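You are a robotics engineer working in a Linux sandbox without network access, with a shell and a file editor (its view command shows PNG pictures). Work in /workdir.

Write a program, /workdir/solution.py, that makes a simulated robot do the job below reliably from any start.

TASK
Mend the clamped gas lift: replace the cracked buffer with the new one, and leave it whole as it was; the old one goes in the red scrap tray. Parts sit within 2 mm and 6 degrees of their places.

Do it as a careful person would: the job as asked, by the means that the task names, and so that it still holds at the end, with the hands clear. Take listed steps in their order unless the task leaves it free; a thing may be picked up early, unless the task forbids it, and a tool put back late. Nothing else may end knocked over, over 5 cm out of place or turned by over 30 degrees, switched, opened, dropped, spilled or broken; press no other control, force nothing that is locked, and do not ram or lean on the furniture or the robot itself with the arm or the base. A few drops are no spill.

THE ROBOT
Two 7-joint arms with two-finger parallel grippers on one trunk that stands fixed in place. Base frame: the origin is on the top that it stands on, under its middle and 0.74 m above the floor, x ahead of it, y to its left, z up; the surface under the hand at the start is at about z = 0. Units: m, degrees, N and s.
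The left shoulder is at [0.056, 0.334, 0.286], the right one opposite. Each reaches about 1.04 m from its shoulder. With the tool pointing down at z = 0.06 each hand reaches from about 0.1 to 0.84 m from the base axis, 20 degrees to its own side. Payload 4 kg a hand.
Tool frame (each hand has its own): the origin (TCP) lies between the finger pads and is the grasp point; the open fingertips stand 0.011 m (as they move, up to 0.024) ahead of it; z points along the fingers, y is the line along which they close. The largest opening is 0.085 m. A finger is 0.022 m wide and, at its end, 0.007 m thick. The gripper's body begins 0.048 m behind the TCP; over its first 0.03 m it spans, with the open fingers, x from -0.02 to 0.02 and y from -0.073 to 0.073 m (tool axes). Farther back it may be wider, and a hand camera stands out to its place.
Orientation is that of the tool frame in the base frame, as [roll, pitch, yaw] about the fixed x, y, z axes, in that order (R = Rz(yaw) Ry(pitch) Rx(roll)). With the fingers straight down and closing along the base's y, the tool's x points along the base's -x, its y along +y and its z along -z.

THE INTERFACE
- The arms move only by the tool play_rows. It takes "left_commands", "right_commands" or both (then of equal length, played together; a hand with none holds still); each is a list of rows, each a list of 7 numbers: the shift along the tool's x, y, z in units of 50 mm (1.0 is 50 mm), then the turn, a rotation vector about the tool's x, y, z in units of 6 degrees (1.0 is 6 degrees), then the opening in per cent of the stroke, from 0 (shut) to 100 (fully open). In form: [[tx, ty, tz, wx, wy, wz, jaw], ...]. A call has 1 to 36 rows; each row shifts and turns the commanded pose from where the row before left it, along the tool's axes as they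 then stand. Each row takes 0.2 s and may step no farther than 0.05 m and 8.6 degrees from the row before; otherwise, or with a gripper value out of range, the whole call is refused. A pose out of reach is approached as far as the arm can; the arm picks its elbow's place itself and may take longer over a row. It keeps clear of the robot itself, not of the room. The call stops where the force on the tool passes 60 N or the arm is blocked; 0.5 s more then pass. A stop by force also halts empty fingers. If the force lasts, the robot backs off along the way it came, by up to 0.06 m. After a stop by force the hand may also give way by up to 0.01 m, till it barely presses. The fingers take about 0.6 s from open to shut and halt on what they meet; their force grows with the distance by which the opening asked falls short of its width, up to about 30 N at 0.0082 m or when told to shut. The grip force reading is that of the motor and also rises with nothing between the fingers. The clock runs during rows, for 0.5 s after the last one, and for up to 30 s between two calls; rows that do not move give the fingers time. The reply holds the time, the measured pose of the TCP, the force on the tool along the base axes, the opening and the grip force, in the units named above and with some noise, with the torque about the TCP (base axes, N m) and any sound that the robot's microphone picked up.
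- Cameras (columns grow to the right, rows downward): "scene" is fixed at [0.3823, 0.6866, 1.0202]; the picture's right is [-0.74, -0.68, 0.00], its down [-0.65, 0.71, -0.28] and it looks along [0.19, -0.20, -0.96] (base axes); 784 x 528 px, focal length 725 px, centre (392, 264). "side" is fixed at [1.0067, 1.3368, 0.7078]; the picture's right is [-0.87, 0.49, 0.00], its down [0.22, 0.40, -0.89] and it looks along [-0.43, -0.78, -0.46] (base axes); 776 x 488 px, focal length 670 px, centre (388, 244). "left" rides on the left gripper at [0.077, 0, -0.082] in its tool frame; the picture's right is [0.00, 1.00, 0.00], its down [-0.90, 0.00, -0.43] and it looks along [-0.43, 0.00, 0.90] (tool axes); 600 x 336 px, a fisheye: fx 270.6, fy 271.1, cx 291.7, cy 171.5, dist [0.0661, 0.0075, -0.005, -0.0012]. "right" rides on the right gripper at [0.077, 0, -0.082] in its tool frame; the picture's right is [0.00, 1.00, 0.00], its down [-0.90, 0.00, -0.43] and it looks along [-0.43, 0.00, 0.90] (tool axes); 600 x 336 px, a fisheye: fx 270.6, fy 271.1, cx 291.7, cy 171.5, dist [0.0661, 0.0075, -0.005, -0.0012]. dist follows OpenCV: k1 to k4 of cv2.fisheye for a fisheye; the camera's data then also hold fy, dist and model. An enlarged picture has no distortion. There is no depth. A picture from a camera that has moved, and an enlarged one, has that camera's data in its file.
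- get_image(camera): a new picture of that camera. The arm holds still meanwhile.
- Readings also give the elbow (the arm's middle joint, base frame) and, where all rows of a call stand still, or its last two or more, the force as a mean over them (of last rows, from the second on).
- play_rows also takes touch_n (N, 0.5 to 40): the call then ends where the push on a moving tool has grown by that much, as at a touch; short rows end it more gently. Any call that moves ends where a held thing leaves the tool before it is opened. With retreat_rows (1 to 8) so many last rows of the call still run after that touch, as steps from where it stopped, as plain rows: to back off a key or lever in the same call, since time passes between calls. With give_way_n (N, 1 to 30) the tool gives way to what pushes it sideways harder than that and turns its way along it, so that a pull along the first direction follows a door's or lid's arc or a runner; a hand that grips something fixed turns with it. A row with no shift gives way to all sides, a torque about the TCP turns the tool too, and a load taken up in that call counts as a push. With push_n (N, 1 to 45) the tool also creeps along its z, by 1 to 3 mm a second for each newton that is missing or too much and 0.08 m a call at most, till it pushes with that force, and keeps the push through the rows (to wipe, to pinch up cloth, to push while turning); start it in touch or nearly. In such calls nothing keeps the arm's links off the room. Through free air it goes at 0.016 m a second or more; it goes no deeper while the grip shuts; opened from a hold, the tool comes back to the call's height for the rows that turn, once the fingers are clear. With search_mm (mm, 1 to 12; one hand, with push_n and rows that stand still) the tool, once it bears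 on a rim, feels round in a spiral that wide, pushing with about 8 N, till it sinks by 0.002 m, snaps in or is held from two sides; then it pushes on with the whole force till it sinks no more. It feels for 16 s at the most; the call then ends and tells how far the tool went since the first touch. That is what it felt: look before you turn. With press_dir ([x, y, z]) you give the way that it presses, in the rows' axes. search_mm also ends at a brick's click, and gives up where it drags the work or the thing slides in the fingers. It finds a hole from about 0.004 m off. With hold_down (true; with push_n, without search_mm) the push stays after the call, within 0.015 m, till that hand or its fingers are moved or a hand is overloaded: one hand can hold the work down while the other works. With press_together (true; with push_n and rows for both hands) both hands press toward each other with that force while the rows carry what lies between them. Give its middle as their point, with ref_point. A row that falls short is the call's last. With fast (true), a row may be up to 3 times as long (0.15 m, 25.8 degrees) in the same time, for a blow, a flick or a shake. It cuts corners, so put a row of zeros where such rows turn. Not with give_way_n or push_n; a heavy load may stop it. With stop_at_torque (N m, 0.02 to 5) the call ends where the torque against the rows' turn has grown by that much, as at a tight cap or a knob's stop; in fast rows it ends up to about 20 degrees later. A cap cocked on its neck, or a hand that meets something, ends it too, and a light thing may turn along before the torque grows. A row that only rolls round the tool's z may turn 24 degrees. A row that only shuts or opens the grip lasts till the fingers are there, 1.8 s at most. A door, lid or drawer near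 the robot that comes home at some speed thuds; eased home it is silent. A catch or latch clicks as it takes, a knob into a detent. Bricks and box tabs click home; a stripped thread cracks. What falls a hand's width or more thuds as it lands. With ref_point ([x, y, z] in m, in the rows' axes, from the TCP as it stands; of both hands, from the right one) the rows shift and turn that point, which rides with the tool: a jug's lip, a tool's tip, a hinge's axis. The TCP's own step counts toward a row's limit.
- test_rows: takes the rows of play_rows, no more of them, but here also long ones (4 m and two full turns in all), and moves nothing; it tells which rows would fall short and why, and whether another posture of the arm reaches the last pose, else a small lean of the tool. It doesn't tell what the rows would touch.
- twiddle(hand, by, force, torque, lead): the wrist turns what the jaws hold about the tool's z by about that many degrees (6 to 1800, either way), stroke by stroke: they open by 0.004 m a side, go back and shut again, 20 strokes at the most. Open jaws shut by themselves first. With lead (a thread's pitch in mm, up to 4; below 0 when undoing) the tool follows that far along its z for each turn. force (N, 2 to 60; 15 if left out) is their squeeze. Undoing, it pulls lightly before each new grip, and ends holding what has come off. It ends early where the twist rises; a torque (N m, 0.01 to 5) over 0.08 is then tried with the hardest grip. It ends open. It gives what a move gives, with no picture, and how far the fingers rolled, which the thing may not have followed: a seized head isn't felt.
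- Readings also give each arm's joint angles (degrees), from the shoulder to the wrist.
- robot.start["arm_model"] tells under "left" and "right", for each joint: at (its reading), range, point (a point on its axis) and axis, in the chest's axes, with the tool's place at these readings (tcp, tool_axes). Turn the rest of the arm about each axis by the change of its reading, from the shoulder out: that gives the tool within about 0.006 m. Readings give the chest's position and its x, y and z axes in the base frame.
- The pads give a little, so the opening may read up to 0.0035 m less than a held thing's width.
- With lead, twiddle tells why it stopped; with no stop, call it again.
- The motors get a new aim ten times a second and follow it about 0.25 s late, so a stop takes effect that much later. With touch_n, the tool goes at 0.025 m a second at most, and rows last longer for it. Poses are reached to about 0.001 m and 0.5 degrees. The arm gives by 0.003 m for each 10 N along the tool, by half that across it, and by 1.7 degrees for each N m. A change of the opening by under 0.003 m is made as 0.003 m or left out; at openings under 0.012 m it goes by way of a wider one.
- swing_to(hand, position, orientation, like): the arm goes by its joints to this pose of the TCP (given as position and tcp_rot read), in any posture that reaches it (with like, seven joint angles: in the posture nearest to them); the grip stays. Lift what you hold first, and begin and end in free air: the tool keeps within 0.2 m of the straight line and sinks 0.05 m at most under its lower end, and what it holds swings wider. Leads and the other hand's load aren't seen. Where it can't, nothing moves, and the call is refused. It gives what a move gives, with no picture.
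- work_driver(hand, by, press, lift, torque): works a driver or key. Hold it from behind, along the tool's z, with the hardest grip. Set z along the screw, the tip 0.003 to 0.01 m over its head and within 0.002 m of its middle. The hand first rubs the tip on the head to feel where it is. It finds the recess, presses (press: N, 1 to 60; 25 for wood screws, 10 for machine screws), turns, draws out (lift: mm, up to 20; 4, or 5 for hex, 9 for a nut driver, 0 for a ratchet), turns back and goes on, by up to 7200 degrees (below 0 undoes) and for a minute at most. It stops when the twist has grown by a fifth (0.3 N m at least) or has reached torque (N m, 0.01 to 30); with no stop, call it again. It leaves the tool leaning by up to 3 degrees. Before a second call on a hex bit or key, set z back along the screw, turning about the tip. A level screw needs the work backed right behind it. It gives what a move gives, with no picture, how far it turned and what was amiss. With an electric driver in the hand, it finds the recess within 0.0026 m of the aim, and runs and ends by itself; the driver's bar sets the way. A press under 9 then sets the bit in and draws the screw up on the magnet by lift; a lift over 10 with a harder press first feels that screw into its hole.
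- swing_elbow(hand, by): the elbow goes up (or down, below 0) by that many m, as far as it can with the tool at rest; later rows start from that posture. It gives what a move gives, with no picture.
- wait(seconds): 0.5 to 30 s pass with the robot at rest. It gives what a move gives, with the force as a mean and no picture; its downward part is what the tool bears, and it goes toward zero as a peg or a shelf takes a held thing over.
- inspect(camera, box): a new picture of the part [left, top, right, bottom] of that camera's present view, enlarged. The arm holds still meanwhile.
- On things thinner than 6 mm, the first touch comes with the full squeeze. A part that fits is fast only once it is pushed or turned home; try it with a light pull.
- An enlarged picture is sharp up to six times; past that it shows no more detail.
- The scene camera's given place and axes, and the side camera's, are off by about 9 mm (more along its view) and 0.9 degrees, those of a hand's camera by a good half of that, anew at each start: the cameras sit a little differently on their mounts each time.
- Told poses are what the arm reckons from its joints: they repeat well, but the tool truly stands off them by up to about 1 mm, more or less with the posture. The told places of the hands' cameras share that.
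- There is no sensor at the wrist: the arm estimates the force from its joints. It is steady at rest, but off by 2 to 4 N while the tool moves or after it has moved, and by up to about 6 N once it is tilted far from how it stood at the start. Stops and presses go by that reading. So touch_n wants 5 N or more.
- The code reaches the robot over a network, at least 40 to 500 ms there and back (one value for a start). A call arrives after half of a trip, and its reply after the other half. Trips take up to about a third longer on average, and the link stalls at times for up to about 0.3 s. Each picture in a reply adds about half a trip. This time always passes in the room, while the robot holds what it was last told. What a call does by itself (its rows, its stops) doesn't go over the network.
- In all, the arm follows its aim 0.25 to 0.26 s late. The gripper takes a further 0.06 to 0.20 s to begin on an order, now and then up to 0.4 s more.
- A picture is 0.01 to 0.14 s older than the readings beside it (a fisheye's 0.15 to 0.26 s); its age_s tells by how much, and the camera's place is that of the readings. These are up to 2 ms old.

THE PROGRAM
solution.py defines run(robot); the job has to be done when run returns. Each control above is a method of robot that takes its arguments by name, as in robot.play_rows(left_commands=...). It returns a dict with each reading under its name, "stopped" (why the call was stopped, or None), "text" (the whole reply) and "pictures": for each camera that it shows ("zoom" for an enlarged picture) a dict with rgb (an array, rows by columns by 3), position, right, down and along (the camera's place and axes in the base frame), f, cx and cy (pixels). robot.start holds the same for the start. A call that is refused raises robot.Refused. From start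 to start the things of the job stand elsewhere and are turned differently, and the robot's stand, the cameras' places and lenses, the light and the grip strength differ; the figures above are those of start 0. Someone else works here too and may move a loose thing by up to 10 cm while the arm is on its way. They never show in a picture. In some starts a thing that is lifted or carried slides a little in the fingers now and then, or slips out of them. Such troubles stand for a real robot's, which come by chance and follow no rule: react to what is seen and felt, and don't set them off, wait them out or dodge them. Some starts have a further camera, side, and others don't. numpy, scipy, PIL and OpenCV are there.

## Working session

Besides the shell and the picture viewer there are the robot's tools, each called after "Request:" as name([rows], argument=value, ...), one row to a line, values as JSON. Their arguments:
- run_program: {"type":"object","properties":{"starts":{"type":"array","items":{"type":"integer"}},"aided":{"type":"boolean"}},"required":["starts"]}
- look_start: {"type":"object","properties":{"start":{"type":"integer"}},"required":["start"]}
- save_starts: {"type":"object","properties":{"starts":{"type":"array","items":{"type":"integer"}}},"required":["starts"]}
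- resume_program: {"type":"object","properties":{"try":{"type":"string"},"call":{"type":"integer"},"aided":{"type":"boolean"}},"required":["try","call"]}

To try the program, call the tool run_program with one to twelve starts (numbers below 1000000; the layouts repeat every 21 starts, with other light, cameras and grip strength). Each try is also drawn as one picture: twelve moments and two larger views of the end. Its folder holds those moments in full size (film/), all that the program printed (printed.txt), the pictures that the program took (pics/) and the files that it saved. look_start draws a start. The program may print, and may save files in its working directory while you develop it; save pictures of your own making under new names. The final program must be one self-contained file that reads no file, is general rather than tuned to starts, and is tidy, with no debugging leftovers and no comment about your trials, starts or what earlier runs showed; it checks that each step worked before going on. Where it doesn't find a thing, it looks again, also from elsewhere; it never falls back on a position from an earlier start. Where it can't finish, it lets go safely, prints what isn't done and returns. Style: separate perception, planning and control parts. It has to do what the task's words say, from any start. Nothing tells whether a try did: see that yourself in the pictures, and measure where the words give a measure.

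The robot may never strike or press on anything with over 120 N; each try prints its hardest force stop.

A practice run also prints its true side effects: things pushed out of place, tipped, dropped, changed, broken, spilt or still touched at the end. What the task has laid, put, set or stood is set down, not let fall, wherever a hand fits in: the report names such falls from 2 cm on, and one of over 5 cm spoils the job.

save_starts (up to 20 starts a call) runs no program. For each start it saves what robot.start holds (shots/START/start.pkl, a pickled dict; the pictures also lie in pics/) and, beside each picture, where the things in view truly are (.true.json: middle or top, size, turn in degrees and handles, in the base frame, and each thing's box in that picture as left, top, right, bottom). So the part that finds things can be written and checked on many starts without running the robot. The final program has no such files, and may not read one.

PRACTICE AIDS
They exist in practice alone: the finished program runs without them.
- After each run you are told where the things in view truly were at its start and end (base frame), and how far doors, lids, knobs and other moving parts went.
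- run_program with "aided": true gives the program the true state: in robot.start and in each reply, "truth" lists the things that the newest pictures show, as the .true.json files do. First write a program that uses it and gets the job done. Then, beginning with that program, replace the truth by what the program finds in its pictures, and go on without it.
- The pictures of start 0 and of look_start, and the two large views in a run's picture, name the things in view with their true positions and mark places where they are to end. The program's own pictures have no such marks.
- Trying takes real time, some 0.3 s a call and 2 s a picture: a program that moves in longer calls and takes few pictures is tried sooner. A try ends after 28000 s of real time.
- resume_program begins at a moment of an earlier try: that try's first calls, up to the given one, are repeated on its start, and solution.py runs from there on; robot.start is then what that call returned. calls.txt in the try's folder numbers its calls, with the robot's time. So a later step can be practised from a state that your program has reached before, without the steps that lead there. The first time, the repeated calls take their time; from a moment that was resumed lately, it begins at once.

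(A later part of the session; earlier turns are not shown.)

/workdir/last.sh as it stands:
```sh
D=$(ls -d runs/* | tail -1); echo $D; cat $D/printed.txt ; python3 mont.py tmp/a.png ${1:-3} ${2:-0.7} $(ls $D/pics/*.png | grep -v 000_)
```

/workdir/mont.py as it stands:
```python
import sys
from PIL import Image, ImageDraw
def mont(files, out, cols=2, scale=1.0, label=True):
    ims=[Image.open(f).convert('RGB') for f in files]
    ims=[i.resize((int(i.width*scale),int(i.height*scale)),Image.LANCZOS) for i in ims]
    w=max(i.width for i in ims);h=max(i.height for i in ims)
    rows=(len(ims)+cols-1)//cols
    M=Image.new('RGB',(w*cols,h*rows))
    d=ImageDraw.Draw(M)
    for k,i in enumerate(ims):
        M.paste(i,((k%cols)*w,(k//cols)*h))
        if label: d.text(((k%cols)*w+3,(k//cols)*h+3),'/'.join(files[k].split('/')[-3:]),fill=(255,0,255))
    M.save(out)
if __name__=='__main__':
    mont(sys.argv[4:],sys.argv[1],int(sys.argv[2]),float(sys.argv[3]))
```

Request:
run_program(starts=[0], aided=true)

```text
start 0: the program ran to its end; ended at 90 s after 62 calls; force stops 0; side effects: none; picture: runs/005_start0/film.png
truly, at the start (base frame, m): new buffer middle [0.555, 0.419, 0.008], turned 96.0 degrees; outer sleeve middle [0.708, 0.508, 0.094], turned -135.0 degrees; copper washer middle [0.708, 0.508, 0.153], turned -135.0 degrees; retaining cap middle [0.708, 0.508, 0.163], turned -135.0 degrees; scrap tray top [0.606, 0.536, 0.004], turned -151.0 degrees
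truly, at the end (base frame, m): new buffer middle [0.555, 0.419, 0.008], turned 96.0 degrees; bearing race middle [0.708, 0.508, 0.133], turned -133.0 degrees; ball cage middle [0.708, 0.508, 0.137], turned -133.0 degrees; bearing race middle [0.708, 0.508, 0.141], turned -133.0 degrees; outer sleeve middle [0.498, 0.329, 0.058], turned -135.0 degrees; copper washer middle [0.456, 0.439, 0.001], turned -135.0 degrees; retaining cap middle [0.455, 0.438, 0.01], turned 172.0 degrees; cracked buffer middle [0.708, 0.508, 0.123], turned -135.0 degrees; scrap tray top [0.603, 0.552, 0.004], turned -153.0 degrees; red scrap tray middle [0.603, 0.552, 0.013], turned -153.0 degrees; leaflet middle [0.712, 0.251, 0.133], turned -137.0 degrees
.181, 0.296]
   T copper washer [0.456, 0.439, 0.001] [0.028, 0.028, 0.002] -135.0 0 [0.0, 0.003]
   T retaining cap [0.455, 0.438, 0.01] [0.018, 0.018, 0.014] 172.0 0 [0.003, 0.017]
   T cracked buffer [0.708, 0.508, 0.123] [0.024, 0.024, 0.015] -135.0 0 [0.115, 0.13]
 e [ 1.1  1.2 -0.3] p [0.5011, 0.3312, 0.2797] [-179.4, 23.6, -179.7] F [2.1, 1.2, -3.7] w 0.0485 g 30.0 q [  11    5   13  112   -4   40 -176] stops so far: 1
 e [-4.  -0.5 -0.7] p [0.496, 0.3295, 0.1093] [-179.4, 23.5, -179.6] F [0.8, -0.4, -2.8] w 0.0485 g 29.6 q [   2   23    4  129  -30    5 -150] stops so far: 1
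 e [-4.  0.  0.] p [0.496, 0.33, 0.0913] [-179.4, 23.6, -179.7] F [0.9, 1.4, -3.8] w 0.0485 g 29.5 q [  -2   26   -2  130  -31    0 -148] stops so far: 1 stopped in row 9 (left hand): the force on the tool changed by as much as was asked; the commanded pose now li
grip 75 e [-4.2 -0.2  0.1] p [0.4958, 0.3298, 0.0914] [-179.4, 23.6, -179.7] F [0.2, 1.2, -1.3] w 0.0749 g 0.1 q [  -2   26   -2  130  -31    0 -148] stops so far: 1
 e [-1.5  0.4  0.1] p [0.4985, 0.3304, 0.2101] [-179.3, 23.6, -179.7] F [0.3, 0.5, -0.7] w 0.0749 g 0.2 q [  24   11   29  121  -16   27 -163] stops so far: 1
   T new buffer [0.555, 0.419, 0.008] [0.024, 0.024, 0.015] 96.0 0 [0.0, 0.015]
   T outer sleeve [0.498, 0.329, 0.058] [0.05, 0.05, 0.115] -135.0 0 [0.0, 0.115]
   T copper washer [0.456, 0.439, 0.001] [0.028, 0.028, 0.002] -135.0 0 [0.0, 0.003]
   T retaining cap [0.455, 0.438, 0.01] [0.018, 0.018, 0.014] 172.0 0 [0.003, 0.017]
 e [-1.4  0.1 -7.1] p [0.7066, 0.5081, 0.2029] [-179.6, -1.5, 179.8] F [-0.8, 1.1, -1.5] w 0.0401 g 0.1 q [ -10   61   26   27  -23   96 -158] stops so far: 1
   T new buffer [0.555, 0.419, 0.008] [0.024, 0.024, 0.015] 96.0 0 [0.0, 0.015]
   T bearing race [0.708, 0.508, 0.133] [0.025, 0.025, 0.003] -133.0 1 [0.131, 0.134]
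   T ball cage [0.708, 0.508, 0.137] [0.022, 0.022, 0.005] -133.0 1 [0.134, 0.139]
   T bearing race [0.708, 0.508, 0.141] [0.025, 0.025, 0.003] -133.0 1 [0.139, 0.142]
   T outer sleeve [0.498, 0.329, 0.058] [0.05, 0.05, 0.115] -135.0 0 [0.0, 0.115]
   T copper washer [0.456, 0.439, 0.001] [0.028, 0.028, 0.002] -135.0 0 [0.0, 0.003]
   T retaining cap [0.455, 0.438, 0.01] [0.018, 0.018, 0.014] 172.0 0 [0.003, 0.017]
   T cracked buffer [0.708, 0.508, 0.123] [0.024, 0.024, 0.015] -135.0 0 [0.115, 0.13]
 e [-2.7  0.9 -5.2] p [0.6453, 0.4929, 0.1448] [179.9, 43.3, -165.1] F [1.7, 2.5, 0.7] w 0.06 g 0.0 q [ -31   36  -22  115  -39  -16 -134] stops so far: 1
```

```bash
cd /workdir; sh last.sh 4 0.62
```

```text
runs/005_start0
 e [-0.4  0.7  0. ] p [0.6196, 0.4857, 0.25] [179.9, 0.1, -180.0] F [1.1, 0.9, -1.8] w 0.0319 g 0.1 q [ -23   41  -15   59   10   82 -171]
 e [-1.4  0.6 -0.3] p [0.7066, 0.5086, 0.2097] [-180.0, 0.0, -180.0] F [-0.8, 1.5, -1.7] w 0.0319 g 0.1 q [ -18   59  -12   30   10   92 -168]
  trim e [ 0.9 -0.5  0.5] p [0.7089, 0.5075, 0.2105] [179.9, 0.1, -180.0] F [0.4, -0.1, -3.0] w 0.0319 g 0.1 q [ -18   59  -12   29   10   93 -168]
  trim e [ 0.1 -0.4 -0.9] p [0.7081, 0.5076, 0.2091] [179.9, 0.1, -180.0] F [-0.6, 1.4, -3.2] w 0.0319 g 0.0 q [ -18   59  -12   30   10   92 -168]
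  trim e [-0.2  0.5 -0.2] p [0.7078, 0.5085, 0.2098] [-180.0, 0.1, -180.0] F [-0.6, 1.6, -1.7] w 0.0319 g 0.0 q [ -18   59  -12   29   10   92 -168]
  trim e [-0.5  0.   1. ] p [0.7075, 0.508, 0.211] [179.9, 0.1, -180.0] F [-0.7, 1.0, -2.8] w 0.0319 g 0.1 q [ -18   59  -12   30   10   92 -168]
 e [-0.2  0.2  0.5] p [0.7078, 0.5082, 0.1825] [179.9, 0.0, -180.0] F [0.7, 2.1, -3.2] w 0.0319 g 0.0 q [ -18   59  -12   34   10   87 -168]
grip 0 e [-0.1  0.3  0.6] p [0.7079, 0.5083, 0.1826] [-180.0, 0.1, -180.0] F [1.0, 2.2, -2.6] w 0.0181 g 29.7 q [ -18   59  -12   34   10   87 -168]
 e [0.5 0.4 0. ] p [0.7085, 0.5084, 0.1826] [-179.4, -2.1, -180.0] F [1.0, 2.2, -2.7] w 0.0181 g 29.6 q [ -18   62  -10   27    9   94 -167] stops so far: 1 stopped in row 11 (left hand): the arm was blocked; the commanded pose is now the measured one
 e [197.4  74.9   0. ] p [0.6174, 0.4749, 0.1993] [-179.4, -1.9, 180.0] F [-1.4, -0.8, -2.0] w 0.0 g 22.7 q [ -20   43  -11   63    7   76 -170] heard: pop stops so far: 1 stopped in row 3 (left hand): the held thing left the tool; the commanded pose is now the measured one
 e [192.9  73.4   0.7] p [0.6129, 0.4734, 0.0407] [-179.4, -1.9, 180.0] F [0.0, 0.5, -0.7] w 0.0 g 22.4 q [ -12   52    5   76   -5   54 -162] stops so far: 1
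 e [191.8  72.9   0. ] p [0.6118, 0.4729, 0.0242] [-179.4, -2.0, 180.0] F [0.3, -1.1, 1.1] w 0.0 g 22.5 q [ -12   54    5   76   -5   52 -162] stops so far: 1 stopped in row 8 (left hand): the force on the tool changed by as much as was asked; the commanded pose now li
grip 32 e [191.8  73.1  -0.2] p [0.6118, 0.4731, 0.024] [-179.4, -2.0, 180.0] F [0.1, -1.2, 0.3] w 0.0319 g 0.0 q [ -12   54    5   76   -5   52 -162] stops so far: 1
 e [192.2  73.   -0.2] p [0.6122, 0.473, 0.0598] [-179.4, -2.0, 180.0] F [2.0, 2.1, -2.9] w 0.0319 g 0.1 q [ -12   51    6   75   -5   57 -162] stops so far: 1
   T new buffer [0.555, 0.419, 0.008] [0.024, 0.024, 0.015] 96.0 0 [0.0, 0.015]
   T outer sleeve [0.708, 0.508, 0.094] [0.05, 0.05, 0.115] -135.0 0 [0.037, 0.152]
   T copper washer [0.708, 0.508, 0.153] [0.028, 0.028, 0.002] -135.0 0 [0.152, 0.154]
   T retaining cap [0.708, 0.509, 0.164] [0.018, 0.018, 0.014] 172.0 0 [0.157, 0.171]
 e [ 1.976e+02  7.530e+01 -1.000e-01] p [0.6176, 0.4753, 0.2099] [-179.4, -1.9, -180.0] F [-1.4, 0.1, -0.2] w 0.0319 g 0.0 q [ -12   42    6   62   -4   78 -162] stops so far: 1
 e [16.8  7.3 -5.1] p [0.7248, 0.5153, 0.2049] [-179.6, -1.5, -179.7] F [-1.7, 0.3, -0.5] w 0.0401 g 0.0 q [ -15   70   11    3  -11  108 -164] stops so far: 1
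  trim e [-0.2  0.   1.2] p [0.7078, 0.508, 0.2112] [-179.6, -1.4, -179.7] F [-0.7, 1.2, -3.5] w 0.0401 g 0.0 q [ -13   60   11   25  -10   97 -162] stops so far: 1
  trim e [-0.7  0.2 -0.6] p [0.7073, 0.5082, 0.2094] [-179.6, -1.5, -179.7] F [-1.1, 1.7, -4.3] w 0.0401 g 0.1 q [ -13   60   11   25  -10   97 -162] stops so far: 1
  trim e [ 1.3 -0.6  0.1] p [0.7093, 0.5074, 0.2101] [-179.6, -1.4, -179.7] F [-1.1, 2.0, -3.9] w 0.0401 g 0.0 q [ -13   61   11   24  -10   97 -162] stops so far: 1
  trim e [-0.7 -0.2 -0.4] p [0.7073, 0.5078, 0.2096] [-179.6, -1.5, -179.7] F [-1.1, 1.8, -1.7] w 0.0401 g 0.1 q [ -13   60   11   25  -10   96 -162] stops so far: 1
 e [-1.2 -0.1 -0.1] p [0.7068, 0.5079, 0.1744] [-179.6, -1.5, -179.7] F [-2.1, 0.0, 0.7] w 0.0401 g 0.0 q [ -13   60   11   32  -10   90 -162] stops so far: 1
grip 0 e [-1.2  0.   0.2] p [0.7068, 0.508, 0.1747] [-179.6, -1.4, 179.9] F [-2.0, -0.2, 1.1] w 0.0279 g 29.9 q [ -13   60   11   32   -9   90 -161] stops so far: 1
   T new buffer [0.555, 0.419, 0.008] [0.024, 0.024, 0.015] 96.0 0 [0.0, 0.015]
   T outer sleeve [0.708, 0.508, 0.094] [0.05, 0.05, 0.115] -135.0 0 [0.037, 0.152]
   T copper washer [0.708, 0.508, 0.153] [0.028, 0.028, 0.002] -135.0 0 [0.152, 0.154]
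   T retaining cap [0.708, 0.509, 0.164] [0.018, 0.018, 0.014] 172.0 0 [0.157, 0.171]
 e [-0.7  0.8 -0.6] p [0.7073, 0.5088, 0.2094] [-179.6, -1.5, -180.0] F [0.3, 1.7, -1.4] w 0.0279 g 29.7 q [ -13   60   11   25  -10   97 -162] stops so far: 1
   T new buffer [0.555, 0.419, 0.008] [0.024, 0.024, 0.015] 96.0 0 [0.0, 0.015]
   T bearing race [0.708, 0.508, 0.14] [0.025, 0.025, 0.003] -135.0 0 [0.139, 0.142]
   T outer sleeve [0.708, 0.508, 0.094] [0.05, 0.05, 0.115] -135.0 0 [0.037, 0.152]
   T copper washer [0.709, 0.508, 0.188] [0.028, 0.028, 0.002] -135.0 0 [0.186, 0.189]
   T retaining cap [0.709, 0.509, 0.196] [0.018, 0.018, 0.014] 172.0 0 [0.189, 0.203]
 e [-0.1 -0.3  6.8] p [0.4599, 0.4397, 0.2268] [-179.6, -1.5, 179.9] F [-0.2, 1.8, 0.3] w 0.0279 g 29.5 q [  -7   20   12   98   -4   64 -160] stops so far: 1
 e [-4.6 -1.1  6.5] p [0.4554, 0.4389, 0.0465] [-179.6, -1.4, 180.0] F [-0.1, 0.6, -2.1] w 0.0279 g 29.7 q [ -10   37    8  112   -9   34 -156] stops so far: 1
 e [-4.9 -1.1  0. ] p [0.4551, 0.4389, 0.024] [-179.6, -1.5, 179.9] F [-1.8, 1.7, -0.1] w 0.0279 g 29.9 q [ -10   40    8  112  -10   30 -155] stops so far: 1 stopped in row 9 (left hand): the force on the tool changed by as much as was asked; the commanded pose now li
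grip 40 e [-4.9 -1.1  0. ] p [0.4551, 0.4389, 0.024] [-179.6, -1.4, 179.9] F [-1.5, 2.0, -1.0] w 0.0395 g 0.1 q [ -10   40    8  112  -10   30 -155] stops so far: 1
 e [-4.3 -0.5  0.1] p [0.4557, 0.4395, 0.0601] [-179.6, -1.4, 179.9] F [-1.0, 1.8, -3.0] w 0.0395 g 0.1 q [  -9   35   10  111  -10   36 -155] stops so far: 1
   T new buffer [0.555, 0.419, 0.008] [0.024, 0.024, 0.015] 96.0 0 [0.0, 0.015]
   T outer sleeve [0.708, 0.508, 0.094] [0.05, 0.05, 0.115] -135.0 0 [0.037, 0.152]
   T copper washer [0.456, 0.439, 0.001] [0.028, 0.028, 0.002] -135.0 0 [0.0, 0.003]
   T retaining cap [0.456, 0.439, 0.01] [0.018, 0.018, 0.014] 172.0 0 [0.003, 0.017]
 e [-5.6 -0.9  0. ] p [0.4544, 0.4391, 0.03] [-179.6, -1.5, 180.0] F [0.1, 0.7, 0.3] w 0.0395 g 0.1 q [  -9   39    9  112  -11   31 -154] stops so far: 1
 e [-5.6 -1.   0. ] p [0.4544, 0.439, 0.0229] [-179.7, -1.5, 179.9] F [-1.0, 1.2, -1.4] w 0.0395 g 0.0 q [  -9   40    9  112  -11   30 -154] stops so far: 1 stopped in row 5 (left hand): the force on the tool changed by as much as was asked; the commanded pose now li
 e [-5.2 -0.8 -0.5] p [0.4548, 0.4392, 0.0239] [-179.6, -1.4, 179.9] F [-1.0, 1.0, -2.9] w 0.0395 g 0.1 q [  -9   40    9  112  -11   30 -154] stops so far: 1
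grip 0 e [-3.9 -0.2  2.6] p [0.4561, 0.4398, 0.027] [-179.7, -1.2, 180.0] F [-1.4, 1.0, 3.0] w 0.0177 g 29.6 q [  -9   39    9  112  -11   31 -154] stops so far: 1
 e [-3.8 -1.1  0.2] p [0.4562, 0.4389, 0.0602] [-179.6, -1.4, 179.9] F [-0.1, 0.9, -3.4] w 0.0177 g 29.3 q [  -8   35   11  111  -10   36 -154] stops so far: 1
   T new buffer [0.555, 0.419, 0.008] [0.024, 0.024, 0.015] 96.0 0 [0.0, 0.015]
   T outer sleeve [0.708, 0.508, 0.094] [0.05, 0.05, 0.115] -135.0 0 [0.037, 0.152]
   T copper washer [0.456, 0.439, 0.001] [0.028, 0.028, 0.002] -135.0 0 [0.0, 0.003]
   T retaining cap [0.456, 0.439, 0.043] [0.018, 0.018, 0.014] 172.0 0 [0.035, 0.05]
 e [-5.5 -1.5 -0.3] p [0.4545, 0.4385, 0.0297] [-179.6, -1.5, 179.9] F [-1.7, 0.0, -1.9] w 0.0177 g 30.0 q [  -9   39   10  112  -12   31 -153] stops so far: 1
 e [-5.1 -1.8  0. ] p [0.4549, 0.4382, 0.027] [-179.6, -1.4, 179.9] F [-1.1, 2.5, -0.7] w 0.0177 g 29.5 q [  -9   39   10  112  -12   31 -153] stops so far: 1 stopped in row 3 (left hand): the force on the tool changed by as much as was asked; the commanded pose now li
grip 40 e [-5.1 -1.8 -0.1] p [0.4549, 0.4382, 0.0269] [-179.6, -1.4, 179.9] F [-0.9, 2.6, -1.3] w 0.0401 g 0.1 q [  -9   39   10  112  -12   31 -153] stops so far: 1
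 e [-0.8 -0.1  0.2] p [0.4592, 0.4399, 0.2102] [-179.6, -1.4, 179.9] F [0.8, 1.1, -2.6] w 0.0401 g 0.1 q [  -4   21   15  100   -6   61 -158] stops so far: 1
 e [ 0.1  0.4 -7.4] p [0.7081, 0.5084, 0.2026] [-179.4, 23.2, -179.8] F [0.2, 1.3, -0.3] w 0.0749 g 0.0 q [ -14   39    9   74  -20   47 -149] stops so far: 1
 e [-2.6 -0.2 -7.2] p [0.7054, 0.5078, 0.1278] [-179.5, 23.3, -179.8] F [2.0, 1.7, -0.5] w 0.0749 g 0.1 q [ -15   44    7   80  -22   36 -145] stops so far: 1
grip 0 e [-2.5  0.  -7.3] p [0.7055, 0.508, 0.1277] [-179.6, 23.3, -179.8] F [2.5, 2.4, -1.6] w 0.0485 g 30.2 q [ -15   44    8   80  -22   36 -145] stops so far: 1
 e [-2.7  0.3 -7.9] p [0.7053, 0.5083, 0.1421] [-179.6, 23.5, -179.7] F [1.9, 3.2, -3.3] w 0.0485 g 29.8 q [ -15   43    8   80  -22   38 -145] stops so far: 1
 e [ 0.8  1.  -8. ] p [0.7088, 0.509, 0.272] [-179.3, 23.5, -179.7] F [-0.6, 1.5, -3.8] w 0.0485 g 29.8 q [ -13   36   11   67  -18   57 -152] stops so far: 1
   T new buffer [0.555, 0.419, 0.008] [0.024, 0.024, 0.015] 96.0 0 [0.0, 0.015]
   T bearing race [0.708, 0.508, 0.133] [0.025, 0.025, 0.003] -133.0 1 [0.131, 0.134]
   T ball cage [0.708, 0.508, 0.137] [0.022, 0.022, 0.005] -133.0 1 [0.134, 0.139]
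   T bearing race [0.708, 0.508, 0.141] [0.025, 0.025, 0.003] -133.0 1 [0.139, 0.142]
   T outer sleeve [0.712, 0.509, 0.239] [0.05, 0.05, 0.115] -135.0 0 [0.181, 0.296]
   T copper washer [0.456, 0.439, 0.001] [0.028, 0.028, 0.002] -135.0 0 [0.0, 0.003]
   T retaining cap [0.455, 0.438, 0.01] [0.018, 0.018, 0.014] 172.0 0 [0.003, 0.017]
   T cracked buffer [0.708, 0.508, 0.123] [0.024, 0.024, 0.015] -135.0 0 [0.115, 0.13]
 e [ 1.1  1.2 -0.3] p [0.5011, 0.3312, 0.2797] [-179.4, 23.6, -179.7] F [2.1, 1.2, -3.7] w 0.0485 g 30.0 q [  11    5   13  112   -4   40 -176] stops so far: 1
 e [-4.  -0.5 -0.7] p [0.496, 0.3295, 0.1093] [-179.4, 23.5, -179.6] F [0.8, -0.4, -2.8] w 0.0485 g 29.6 q [   2   23    4  129  -30    5 -150] stops so far: 1
 e [-4.  0.  0.] p [0.496, 0.33, 0.0913] [-179.4, 23.6, -179.7] F [0.9, 1.4, -3.8] w 0.0485 g 29.5 q [  -2   26   -2  130  -31    0 -148] stops so far: 1 stopped in row 9 (left hand): the force on the tool changed by as much as was asked; the commanded pose now li
grip 75 e [-4.2 -0.2  0.1] p [0.4958, 0.3298, 0.0914] [-179.4, 23.6, -179.7] F [0.2, 1.2, -1.3] w 0.0749 g 0.1 q [  -2   26   -2  130  -31    0 -148] stops so far: 1
 e [-1.5  0.4  0.1] p [0.4985, 0.3304, 0.2101] [-179.3, 23.6, -179.7] F [0.3, 0.5, -0.7] w 0.0749 g 0.2 q [  24   11   29  121  -16   27 -163] stops so far: 1
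   T new buffer [0.555, 0.419, 0.008] [0.024, 0.024, 0.015] 96.0 0 [0.0, 0.015]
   T outer sleeve [0.498, 0.329, 0.058] [0.05, 0.05, 0.115] -135.0 0 [0.0, 0.115]
   T copper washer [0.456, 0.439, 0.001] [0.028, 0.028, 0.002] -135.0 0 [0.0, 0.003]
   T retaining cap [0.455, 0.438, 0.01] [0.018, 0.018, 0.014] 172.0 0 [0.003, 0.017]
 e [-1.4  0.1 -7.1] p [0.7066, 0.5081, 0.2029] [-179.6, -1.5, 179.8] F [-0.8, 1.1, -1.5] w 0.0401 g 0.1 q [ -10   61   26   27  -23   96 -158] stops so far: 1
   T new buffer [0.555, 0.419, 0.008] [0.024, 0.024, 0.015] 96.0 0 [0.0, 0.015]
   T bearing race [0.708, 0.508, 0.133] [0.025, 0.025, 0.003] -133.0 1 [0.131, 0.134]
   T ball cage [0.708, 0.508, 0.137] [0.022, 0.022, 0.005] -133.0 1 [0.134, 0.139]
   T bearing race [0.708, 0.508, 0.141] [0.025, 0.025, 0.003] -133.0 1 [0.139, 0.142]
   T outer sleeve [0.498, 0.329, 0.058] [0.05, 0.05, 0.115] -135.0 0 [0.0, 0.115]
   T copper washer [0.456, 0.439, 0.001] [0.028, 0.028, 0.002] -135.0 0 [0.0, 0.003]
   T retaining cap [0.455, 0.438, 0.01] [0.018, 0.018, 0.014] 172.0 0 [0.003, 0.017]
   T cracked buffer [0.708, 0.508, 0.123] [0.024, 0.024, 0.015] -135.0 0 [0.115, 0.13]
 e [-2.7  0.9 -5.2] p [0.6453, 0.4929, 0.1448] [179.9, 43.3, -165.1] F [1.7, 2.5, 0.7] w 0.06 g 0.0 q [ -31   36  -22  115  -39  -16 -134] stops so far: 1
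```

View /workdir/tmp/a.png

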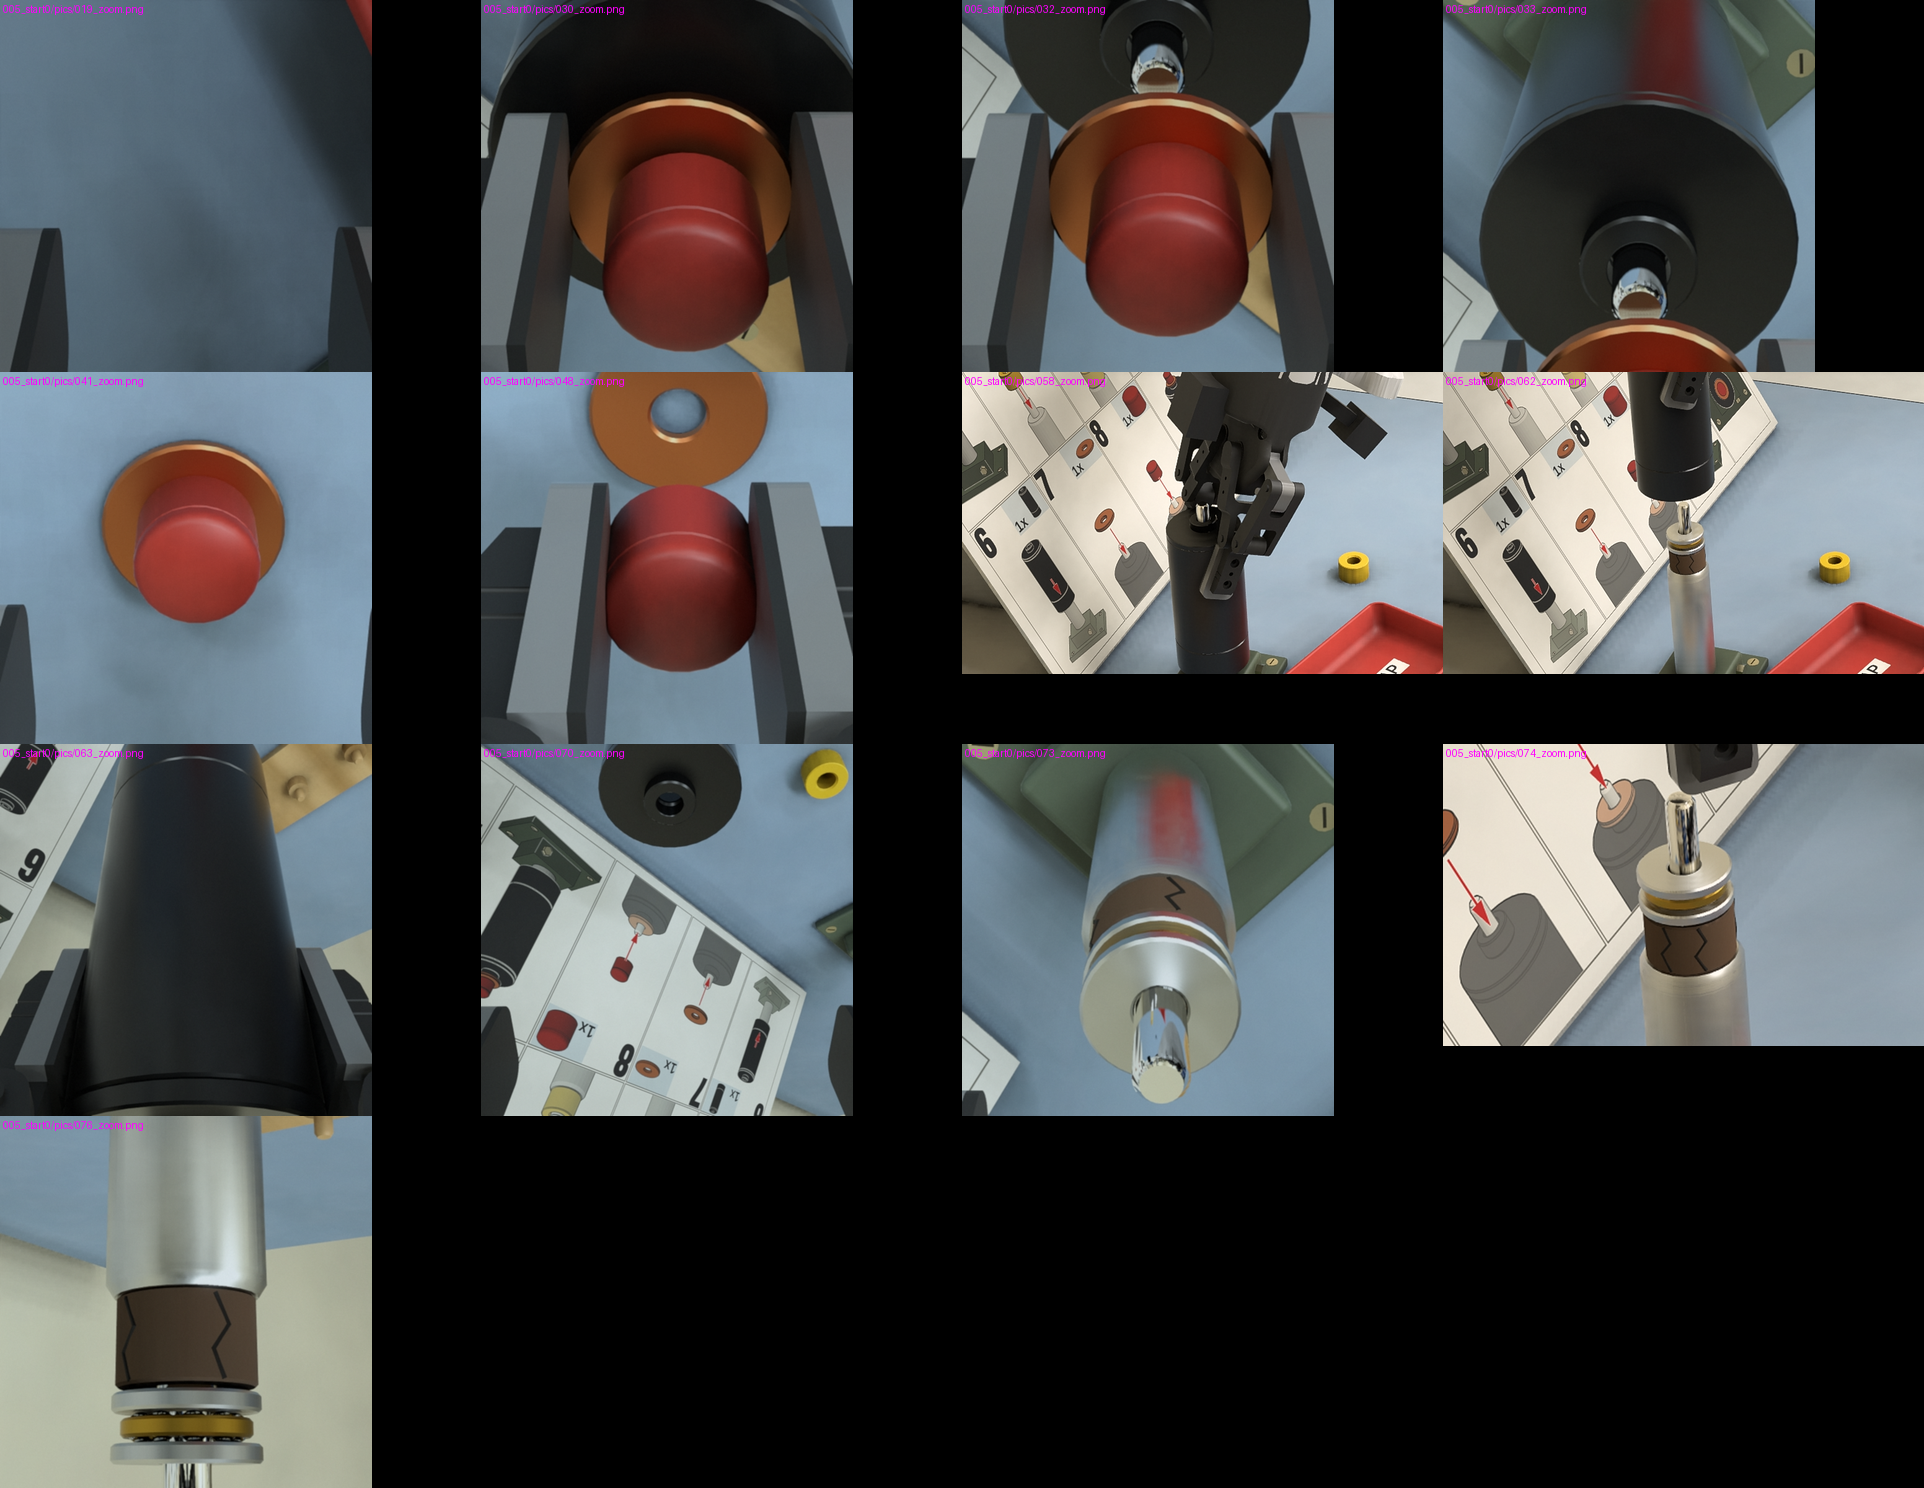

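```bash
cd /workdir; cat > kin.py <<'EOF'
import numpy as np, pickle
from scipy.spatial.transform import Rotation as Rot
from scipy.optimize import least_squares
S=pickle.load(open('/workdir/shots/0/start.pkl','rb')); M=S['arm_model']['left']; CH=np.array(S['chest position'])
P=np.array(M['point'])+CH; A=np.array(M['axis']); A/=np.linalg.norm(A,axis=1)[:,None]; Q0=np.array(M['at']); T0=np.array(M['tcp'])+CH; R0=np.array(M['tool_axes']).T
def facing(az, lean=0.0):
    return Rot.from_euler('z',az,degrees=True).as_matrix()@Rot.from_euler('y',-lean,degrees=True).as_matrix()@np.diag([-1.,1.,-1.])
up=(P[3]-P[1])/np.linalg.norm(P[3]-P[1]); fo=(P[5]-P[3])/np.linalg.norm(P[5]-P[3]); ha=R0[:,2]
MASS=[(1,1.1636,P[1]+up*0.0996),(2,1.1636,P[1]+up*0.328),(3,0.93,P[3]+fo*0.0755),(4,0.678,P[3]+fo*0.272),(5,0.678,P[5]+ha*0.045),(6,0.5,P[5]+ha*0.135),(6,1.1,P[5]+ha*0.22)]
def fk(q):
    R=np.eye(3);t=np.zeros(3);pts=[];axs=[];Ts=[]
    for i in range(7):
        p=R@P[i]+t;a=R@A[i];pts.append(p);axs.append(a)
        Ri=Rot.from_rotvec(a*np.radians(q[i]-Q0[i])).as_matrix()
        R=Ri@R;t=Ri@(t-p)+p;Ts.append((R,t))
    return R@T0+t,R@R0,np.array(pts),np.array(axs),Ts
def maxpull(q):
    p,R,pts,axs,Ts=fk(q); out=[]
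    for j in range(7):
        g=sum(axs[j]@np.cross(Ts[k][0]@c+Ts[k][1]-pts[j],[0,0,-9.81*m]) for k,m,c in MASS if k>=j)
        f=axs[j]@np.cross(p-pts[j],[0,0,-1.]); lim=39 if j<4 else 9
        out.append(min(999,(lim-g*np.sign(f))/max(abs(f),1e-6)))
    return np.array(out)
def ik(p,R,q3,q0):
    def res(q):
        a,b,*_=fk(q); return np.r_[(a-p)*10,Rot.from_matrix(b.T@R).as_rotvec(),(q[2]-q3)*0.01]
    r=least_squares(res,q0); return r.x,np.abs(r.fun).max()
if __name__=='__main__':
    q=np.array([-12.0, 58.5, 13.3, 34.2, -11.3, 88.2, -160.6]); print(fk(q)[0],maxpull(q).round())
    for lean in (0,15,25,35,45):
      for az in (15,-15,45):
        for q3 in (0,30,60,90,-30,-60,-90):
            R=facing(az,lean); tip=np.array([0.708,0.508,0.164]); p=tip-R[:,2]*0.015
            qq,e=ik(p,R,q3,np.array([-15+q3*0.4,50,q3,60,-q3,50,-160]))
            if e<1e-3 and (az==15 or lean in(25,35)): print(lean,az,q3,qq.round(),maxpull(qq).round(),'elbow',fk(qq)[2][3].round(2))
EOF
python3 kin.py
```

```text
[0.70805967 0.50815903 0.18267333] [999.  17. 999.  97. 999. 999. 999.]
0 15 0 [ -15.   58.   -0.   35.    0.   87. -180.] [999.  17. 999.  94. 999. 999. 999.] elbow [0.4  0.43 0.51]
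0 15 30 [  -7.   59.   30.   36.  -25.   89. -171.] [999.  18. 535. 107. 999. 999. 999.] elbow [0.42 0.38 0.5 ]
0 15 60 [  -1.   64.   60.   36.  -51.   95. -163.] [999.  18. 250. 169. 999. 999. 999.] elbow [0.44 0.35 0.47]
0 15 90 [   2.   71.   90.   37.  -79.  105. -159.] [999.  18. 189. 619. 999. 999. 999.] elbow [0.46 0.33 0.41]
0 15 -30 [ -23.   61.  -30.   34.   26.   89. -188.] [999.  18. 417. 108. 999. 999. 999.] elbow [0.4  0.48 0.49]
0 15 -60 [ -28.   66.  -60.   34.   53.   95. -196.] [999.  18. 240. 176. 999. 999. 999.] elbow [0.4  0.52 0.46]
0 15 -90 [ -29.   74.  -90.   33.   81.  103. -200.] [999.  18. 204. 777. 999. 999. 999.] elbow [0.41 0.54 0.41]
15 15 0 [ -16.   44.   -0.   66.   -0.   55. -179.] [999.  22. 999.  78. 999. 102. 999.] elbow [0.34 0.41 0.59]
15 15 30 [  -1.   46.   30.   67.  -27.   58. -163.] [999.  23. 328.  85. 438. 107. 999.] elbow [0.37 0.34 0.58]
15 15 60 [  11.   54.   60.   68.  -53.   68. -149.] [999.  26. 145. 116. 225. 120. 999.] elbow [0.4  0.28 0.53]
15 15 90 [  16.   68.   90.   68.  -79.   86. -142.] [999.  27.  99. 283. 169. 133. 999.] elbow [0.44 0.24 0.44]
15 15 -30 [ -29.   48.  -30.   65.   27.   58. -196.] [999.  23. 273.  85. 482. 106. 999.] elbow [0.33 0.49 0.57]
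15 15 -60 [ -40.   57.  -60.   65.   55.   68. -210.] [999.  25. 134. 122. 235. 119. 999.] elbow [0.32 0.56 0.52]
15 15 -90 [ -43.   71.  -90.   65.   82.   86. -217.] [999.  25. 100. 347. 175. 131. 999.] elbow [0.34 0.61 0.43]
25 15 0 [ -16.   39.   -0.   81.   -0.   35. -179.] [999.  24. 999.  73. 999.  58. 999.] elbow [0.31 0.41 0.61]
25 15 30 [   2.   41.   30.   82.  -33.   39. -155.] [999.  26. 304.  78. 248.  65. 999.] elbow [0.34 0.33 0.6 ]
25 15 60 [  16.   49.   60.   83.  -61.   53. -139.] [999.  31. 129. 101. 119.  81. 999.] elbow [0.37 0.25 0.56]
25 15 90 [  22.   66.   90.   83.  -85.   76. -131.] [999.  33.  83. 223.  83.  93. 999.] elbow [0.42 0.2  0.45]
25 15 -30 [ -32.   42.  -30.   80.   33.   39. -203.] [999.  26. 255.  78. 266.  64. 999.] elbow [0.29 0.49 0.6 ]
25 15 -60 [ -45.   53.  -60.   80.   63.   53. -221.] [999.  30. 117. 106. 122.  80. 999.] elbow [0.29 0.57 0.54]
25 15 -90 [ -49.   70.  -90.   80.   89.   76. -228.] [999.  30.  82. 276.  85.  91. 999.] elbow [0.31 0.64 0.43]
25 -15 0 [ -23.   41.   -0.   76.  -22.   45. -129.] [999.  24. 620.  77. 115.  98. 999.] elbow [0.31 0.44 0.6 ]
25 -15 30 [  -7.   43.   30.   77.  -47.   53. -113.] [999.  24. 567.  85.  83. 164. 999.] elbow [0.35 0.37 0.59]
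25 -15 60 [   7.   52.   60.   77.  -70.   68. -103.] [999.  26. 175. 118.  65. 296. 999.] elbow [0.39 0.3  0.54]
25 -15 90 [  12.   68.   90.   77.  -93.   90. -100.] [999.  27. 109. 314.  59. 381. 999.] elbow [0.45 0.26 0.44]
25 -15 -30 [ -38.   45.  -30.   75.   10.   43. -151.] [999.  26. 182.  81. 196.  68. 999.] elbow [0.29 0.52 0.58]
25 -15 -60 [ -50.   55.  -60.   74.   44.   51. -173.] [999.  30.  98. 108. 692.  59. 999.] elbow [0.27 0.6  0.53]
25 -15 -90 [ -54.   72.  -90.   74.   75.   70. -186.] [999.  31.  72. 266. 663.  58. 999.] elbow [0.28 0.66 0.42]
25 45 0 [  -9.   41.    0.   76.   21.   44. -229.] [999.  24. 910.  76. 120.  95. 999.] elbow [0.33 0.38 0.6 ]
25 45 30 [   8.   43.   30.   77.  -10.   43. -208.] [999.  26. 210.  80. 208.  67. 999.] elbow [0.35 0.3  0.59]
25 45 60 [  21.   52.   60.   77.  -42.   51. -186.] [999.  32. 107. 103. 840.  58. 999.] elbow [0.38 0.22 0.54]
25 45 90 [  27.   68.   90.   78.  -71.   70. -173.] [999.  34.  73. 215. 541.  59. 999.] elbow [0.42 0.17 0.44]
25 45 -30 [ -24.   45.  -30.   75.   48.   53. -246.] [999.  24. 433.  85.  84. 158. 999.] elbow [0.33 0.46 0.59]
25 45 -60 [ -36.   55.  -60.   75.   72.   68. -256.] [999.  26. 159. 123.  66. 281. 999.] elbow [0.33 0.54 0.53]
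25 45 -90 [ -40.   71.  -90.   74.   97.   90. -259.] [999.  26. 110. 391.  59. 354. 999.] elbow [0.36 0.59 0.43]
35 15 0 [ -16.   35.    0.   94.   -1.   16. -178.] [999.  27. 999.  71. 999.  40. 999.] elbow [0.29 0.4  0.63]
35 15 30 [   3.   37.   30.   95.  -52.   23. -136.] [999.  29. 295.  75. 174.  60. 999.] elbow [0.32 0.32 0.62]
35 15 60 [  19.   47.   60.   96.  -78.   41. -121.] [999.  35. 122.  94.  79.  89. 999.] elbow [0.36 0.24 0.57]
35 15 90 [  26.   66.   90.   96.  -96.   68. -120.] [999.  39.  74. 201.  52.  92. 999.] elbow [0.41 0.17 0.45]
35 15 -30 [ -34.   39.  -30.   93.   52.   23. -222.] [999.  29. 246.  75. 184.  58. 999.] elbow [0.27 0.48 0.61]
35 15 -60 [ -49.   51.  -60.   93.   80.   41. -238.] [999.  34. 108.  99.  79.  86. 999.] elbow [0.27 0.58 0.56]
35 15 -90 [ -54.   71.  -90.   93.  101.   69. -239.] [999.  35.  72. 257.  52.  88. 999.] elbow [0.28 0.66 0.43]
35 -15 0 [ -26.   39.    0.   87.  -42.   34. -108.] [999.  25. 466.  77.  84. 157. 999.] elbow [0.3  0.45 0.61]
35 -15 30 [ -8.  41.  30.  88. -66.  47. -93.] [999.  26. 733.  84.  59. 836. 999.] elbow [0.34 0.38 0.6 ]
35 -15 60 [  6.  51.  60.  88. -84.  65. -88.] [999.  28. 179. 116.  45. 999. 999.] elbow [0.39 0.3  0.55]
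35 -15 90 [  13.   69.   90.   88. -104.   91.  -90.] [999.  29. 105. 318.  40. 999. 999.] elbow [0.45 0.25 0.43]
35 -15 -30 [ -43.   43.  -30.   86.   -4.   27. -136.] [999.  30. 158.  80. 148.  59. 999.] elbow [0.26 0.53 0.6 ]
35 -15 -60 [ -57.   54.  -60.   85.   44.   34. -173.] [999.  36.  85. 104. 724.  40. 999.] elbow [0.24 0.62 0.54]
35 -15 -90 [ -61.   73.  -90.   85.   79.   57. -191.] [999.  38.  61. 249. 314.  41. 999.] elbow [0.24 0.69 0.42]
35 45 0 [  -5.   39.   -0.   87.   42.   33. -251.] [999.  25. 613.  76.  87. 147. 999.] elbow [0.32 0.36 0.61]
35 45 30 [  13.   41.   30.   88.    4.   27. -222.] [999.  30. 181.  79. 157.  58. 999.] elbow [0.33 0.28 0.6 ]
35 45 60 [  27.   50.   60.   88.  -42.   33. -186.] [999.  38.  94.  97. 883.  40. 999.] elbow [0.36 0.19 0.55]
35 45 90 [  34.   69.   90.   89.  -76.   56. -168.] [999.  43.  62. 195. 278.  41. 999.] elbow [0.39 0.12 0.43]
35 45 -30 [ -23.   43.  -30.   86.   66.   46. -266.] [999.  25. 526.  84.  60. 696. 999.] elbow [0.32 0.44 0.6 ]
35 45 -60 [ -36.   54.  -60.   86.   86.   65. -272.] [999.  28. 160. 121.  45. 999. 999.] elbow [0.33 0.53 0.54]
35 45 -90 [ -41.   73.  -90.   85.  108.   91. -269.] [999.  28. 105. 407.  40. 999. 999.] elbow [0.36 0.6  0.42]
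45 15 0 [ -16.   35.    0.  105.    7.   -5. -186.] [999.  28. 999.  72. 999.  31. 999.] elbow [0.29 0.4  0.63]
45 15 30 [   5.   37.   30.  106. -110.   17.  -78.] [999.  31. 282.  76. 134. 195. 999.] elbow [0.31 0.32 0.62]
45 15 60 [  21.   47.   60.  106. -106.   37.  -93.] [999.  38. 115.  95.  58. 748. 999.] elbow [0.35 0.22 0.57]
45 15 90 [  29.   69.   90.  107. -112.   66. -107.] [999.  43.  68. 214.  36. 130. 999.] elbow [0.41 0.15 0.43]
45 15 -30 [ -36.   39.  -30.  104.  110.   16. -281.] [999.  31. 235.  76. 138. 214. 999.] elbow [0.27 0.49 0.62]
45 15 -60 [ -51.   51.  -60.  104.  108.   37. -265.] [999.  37. 101. 100.  57. 469. 999.] elbow [0.26 0.59 0.55]
45 15 -90 [ -57.   74.  -90.  103.  116.   67. -251.] [999.  39.  66. 289.  37. 115. 999.] elbow [0.27 0.67 0.41]
```

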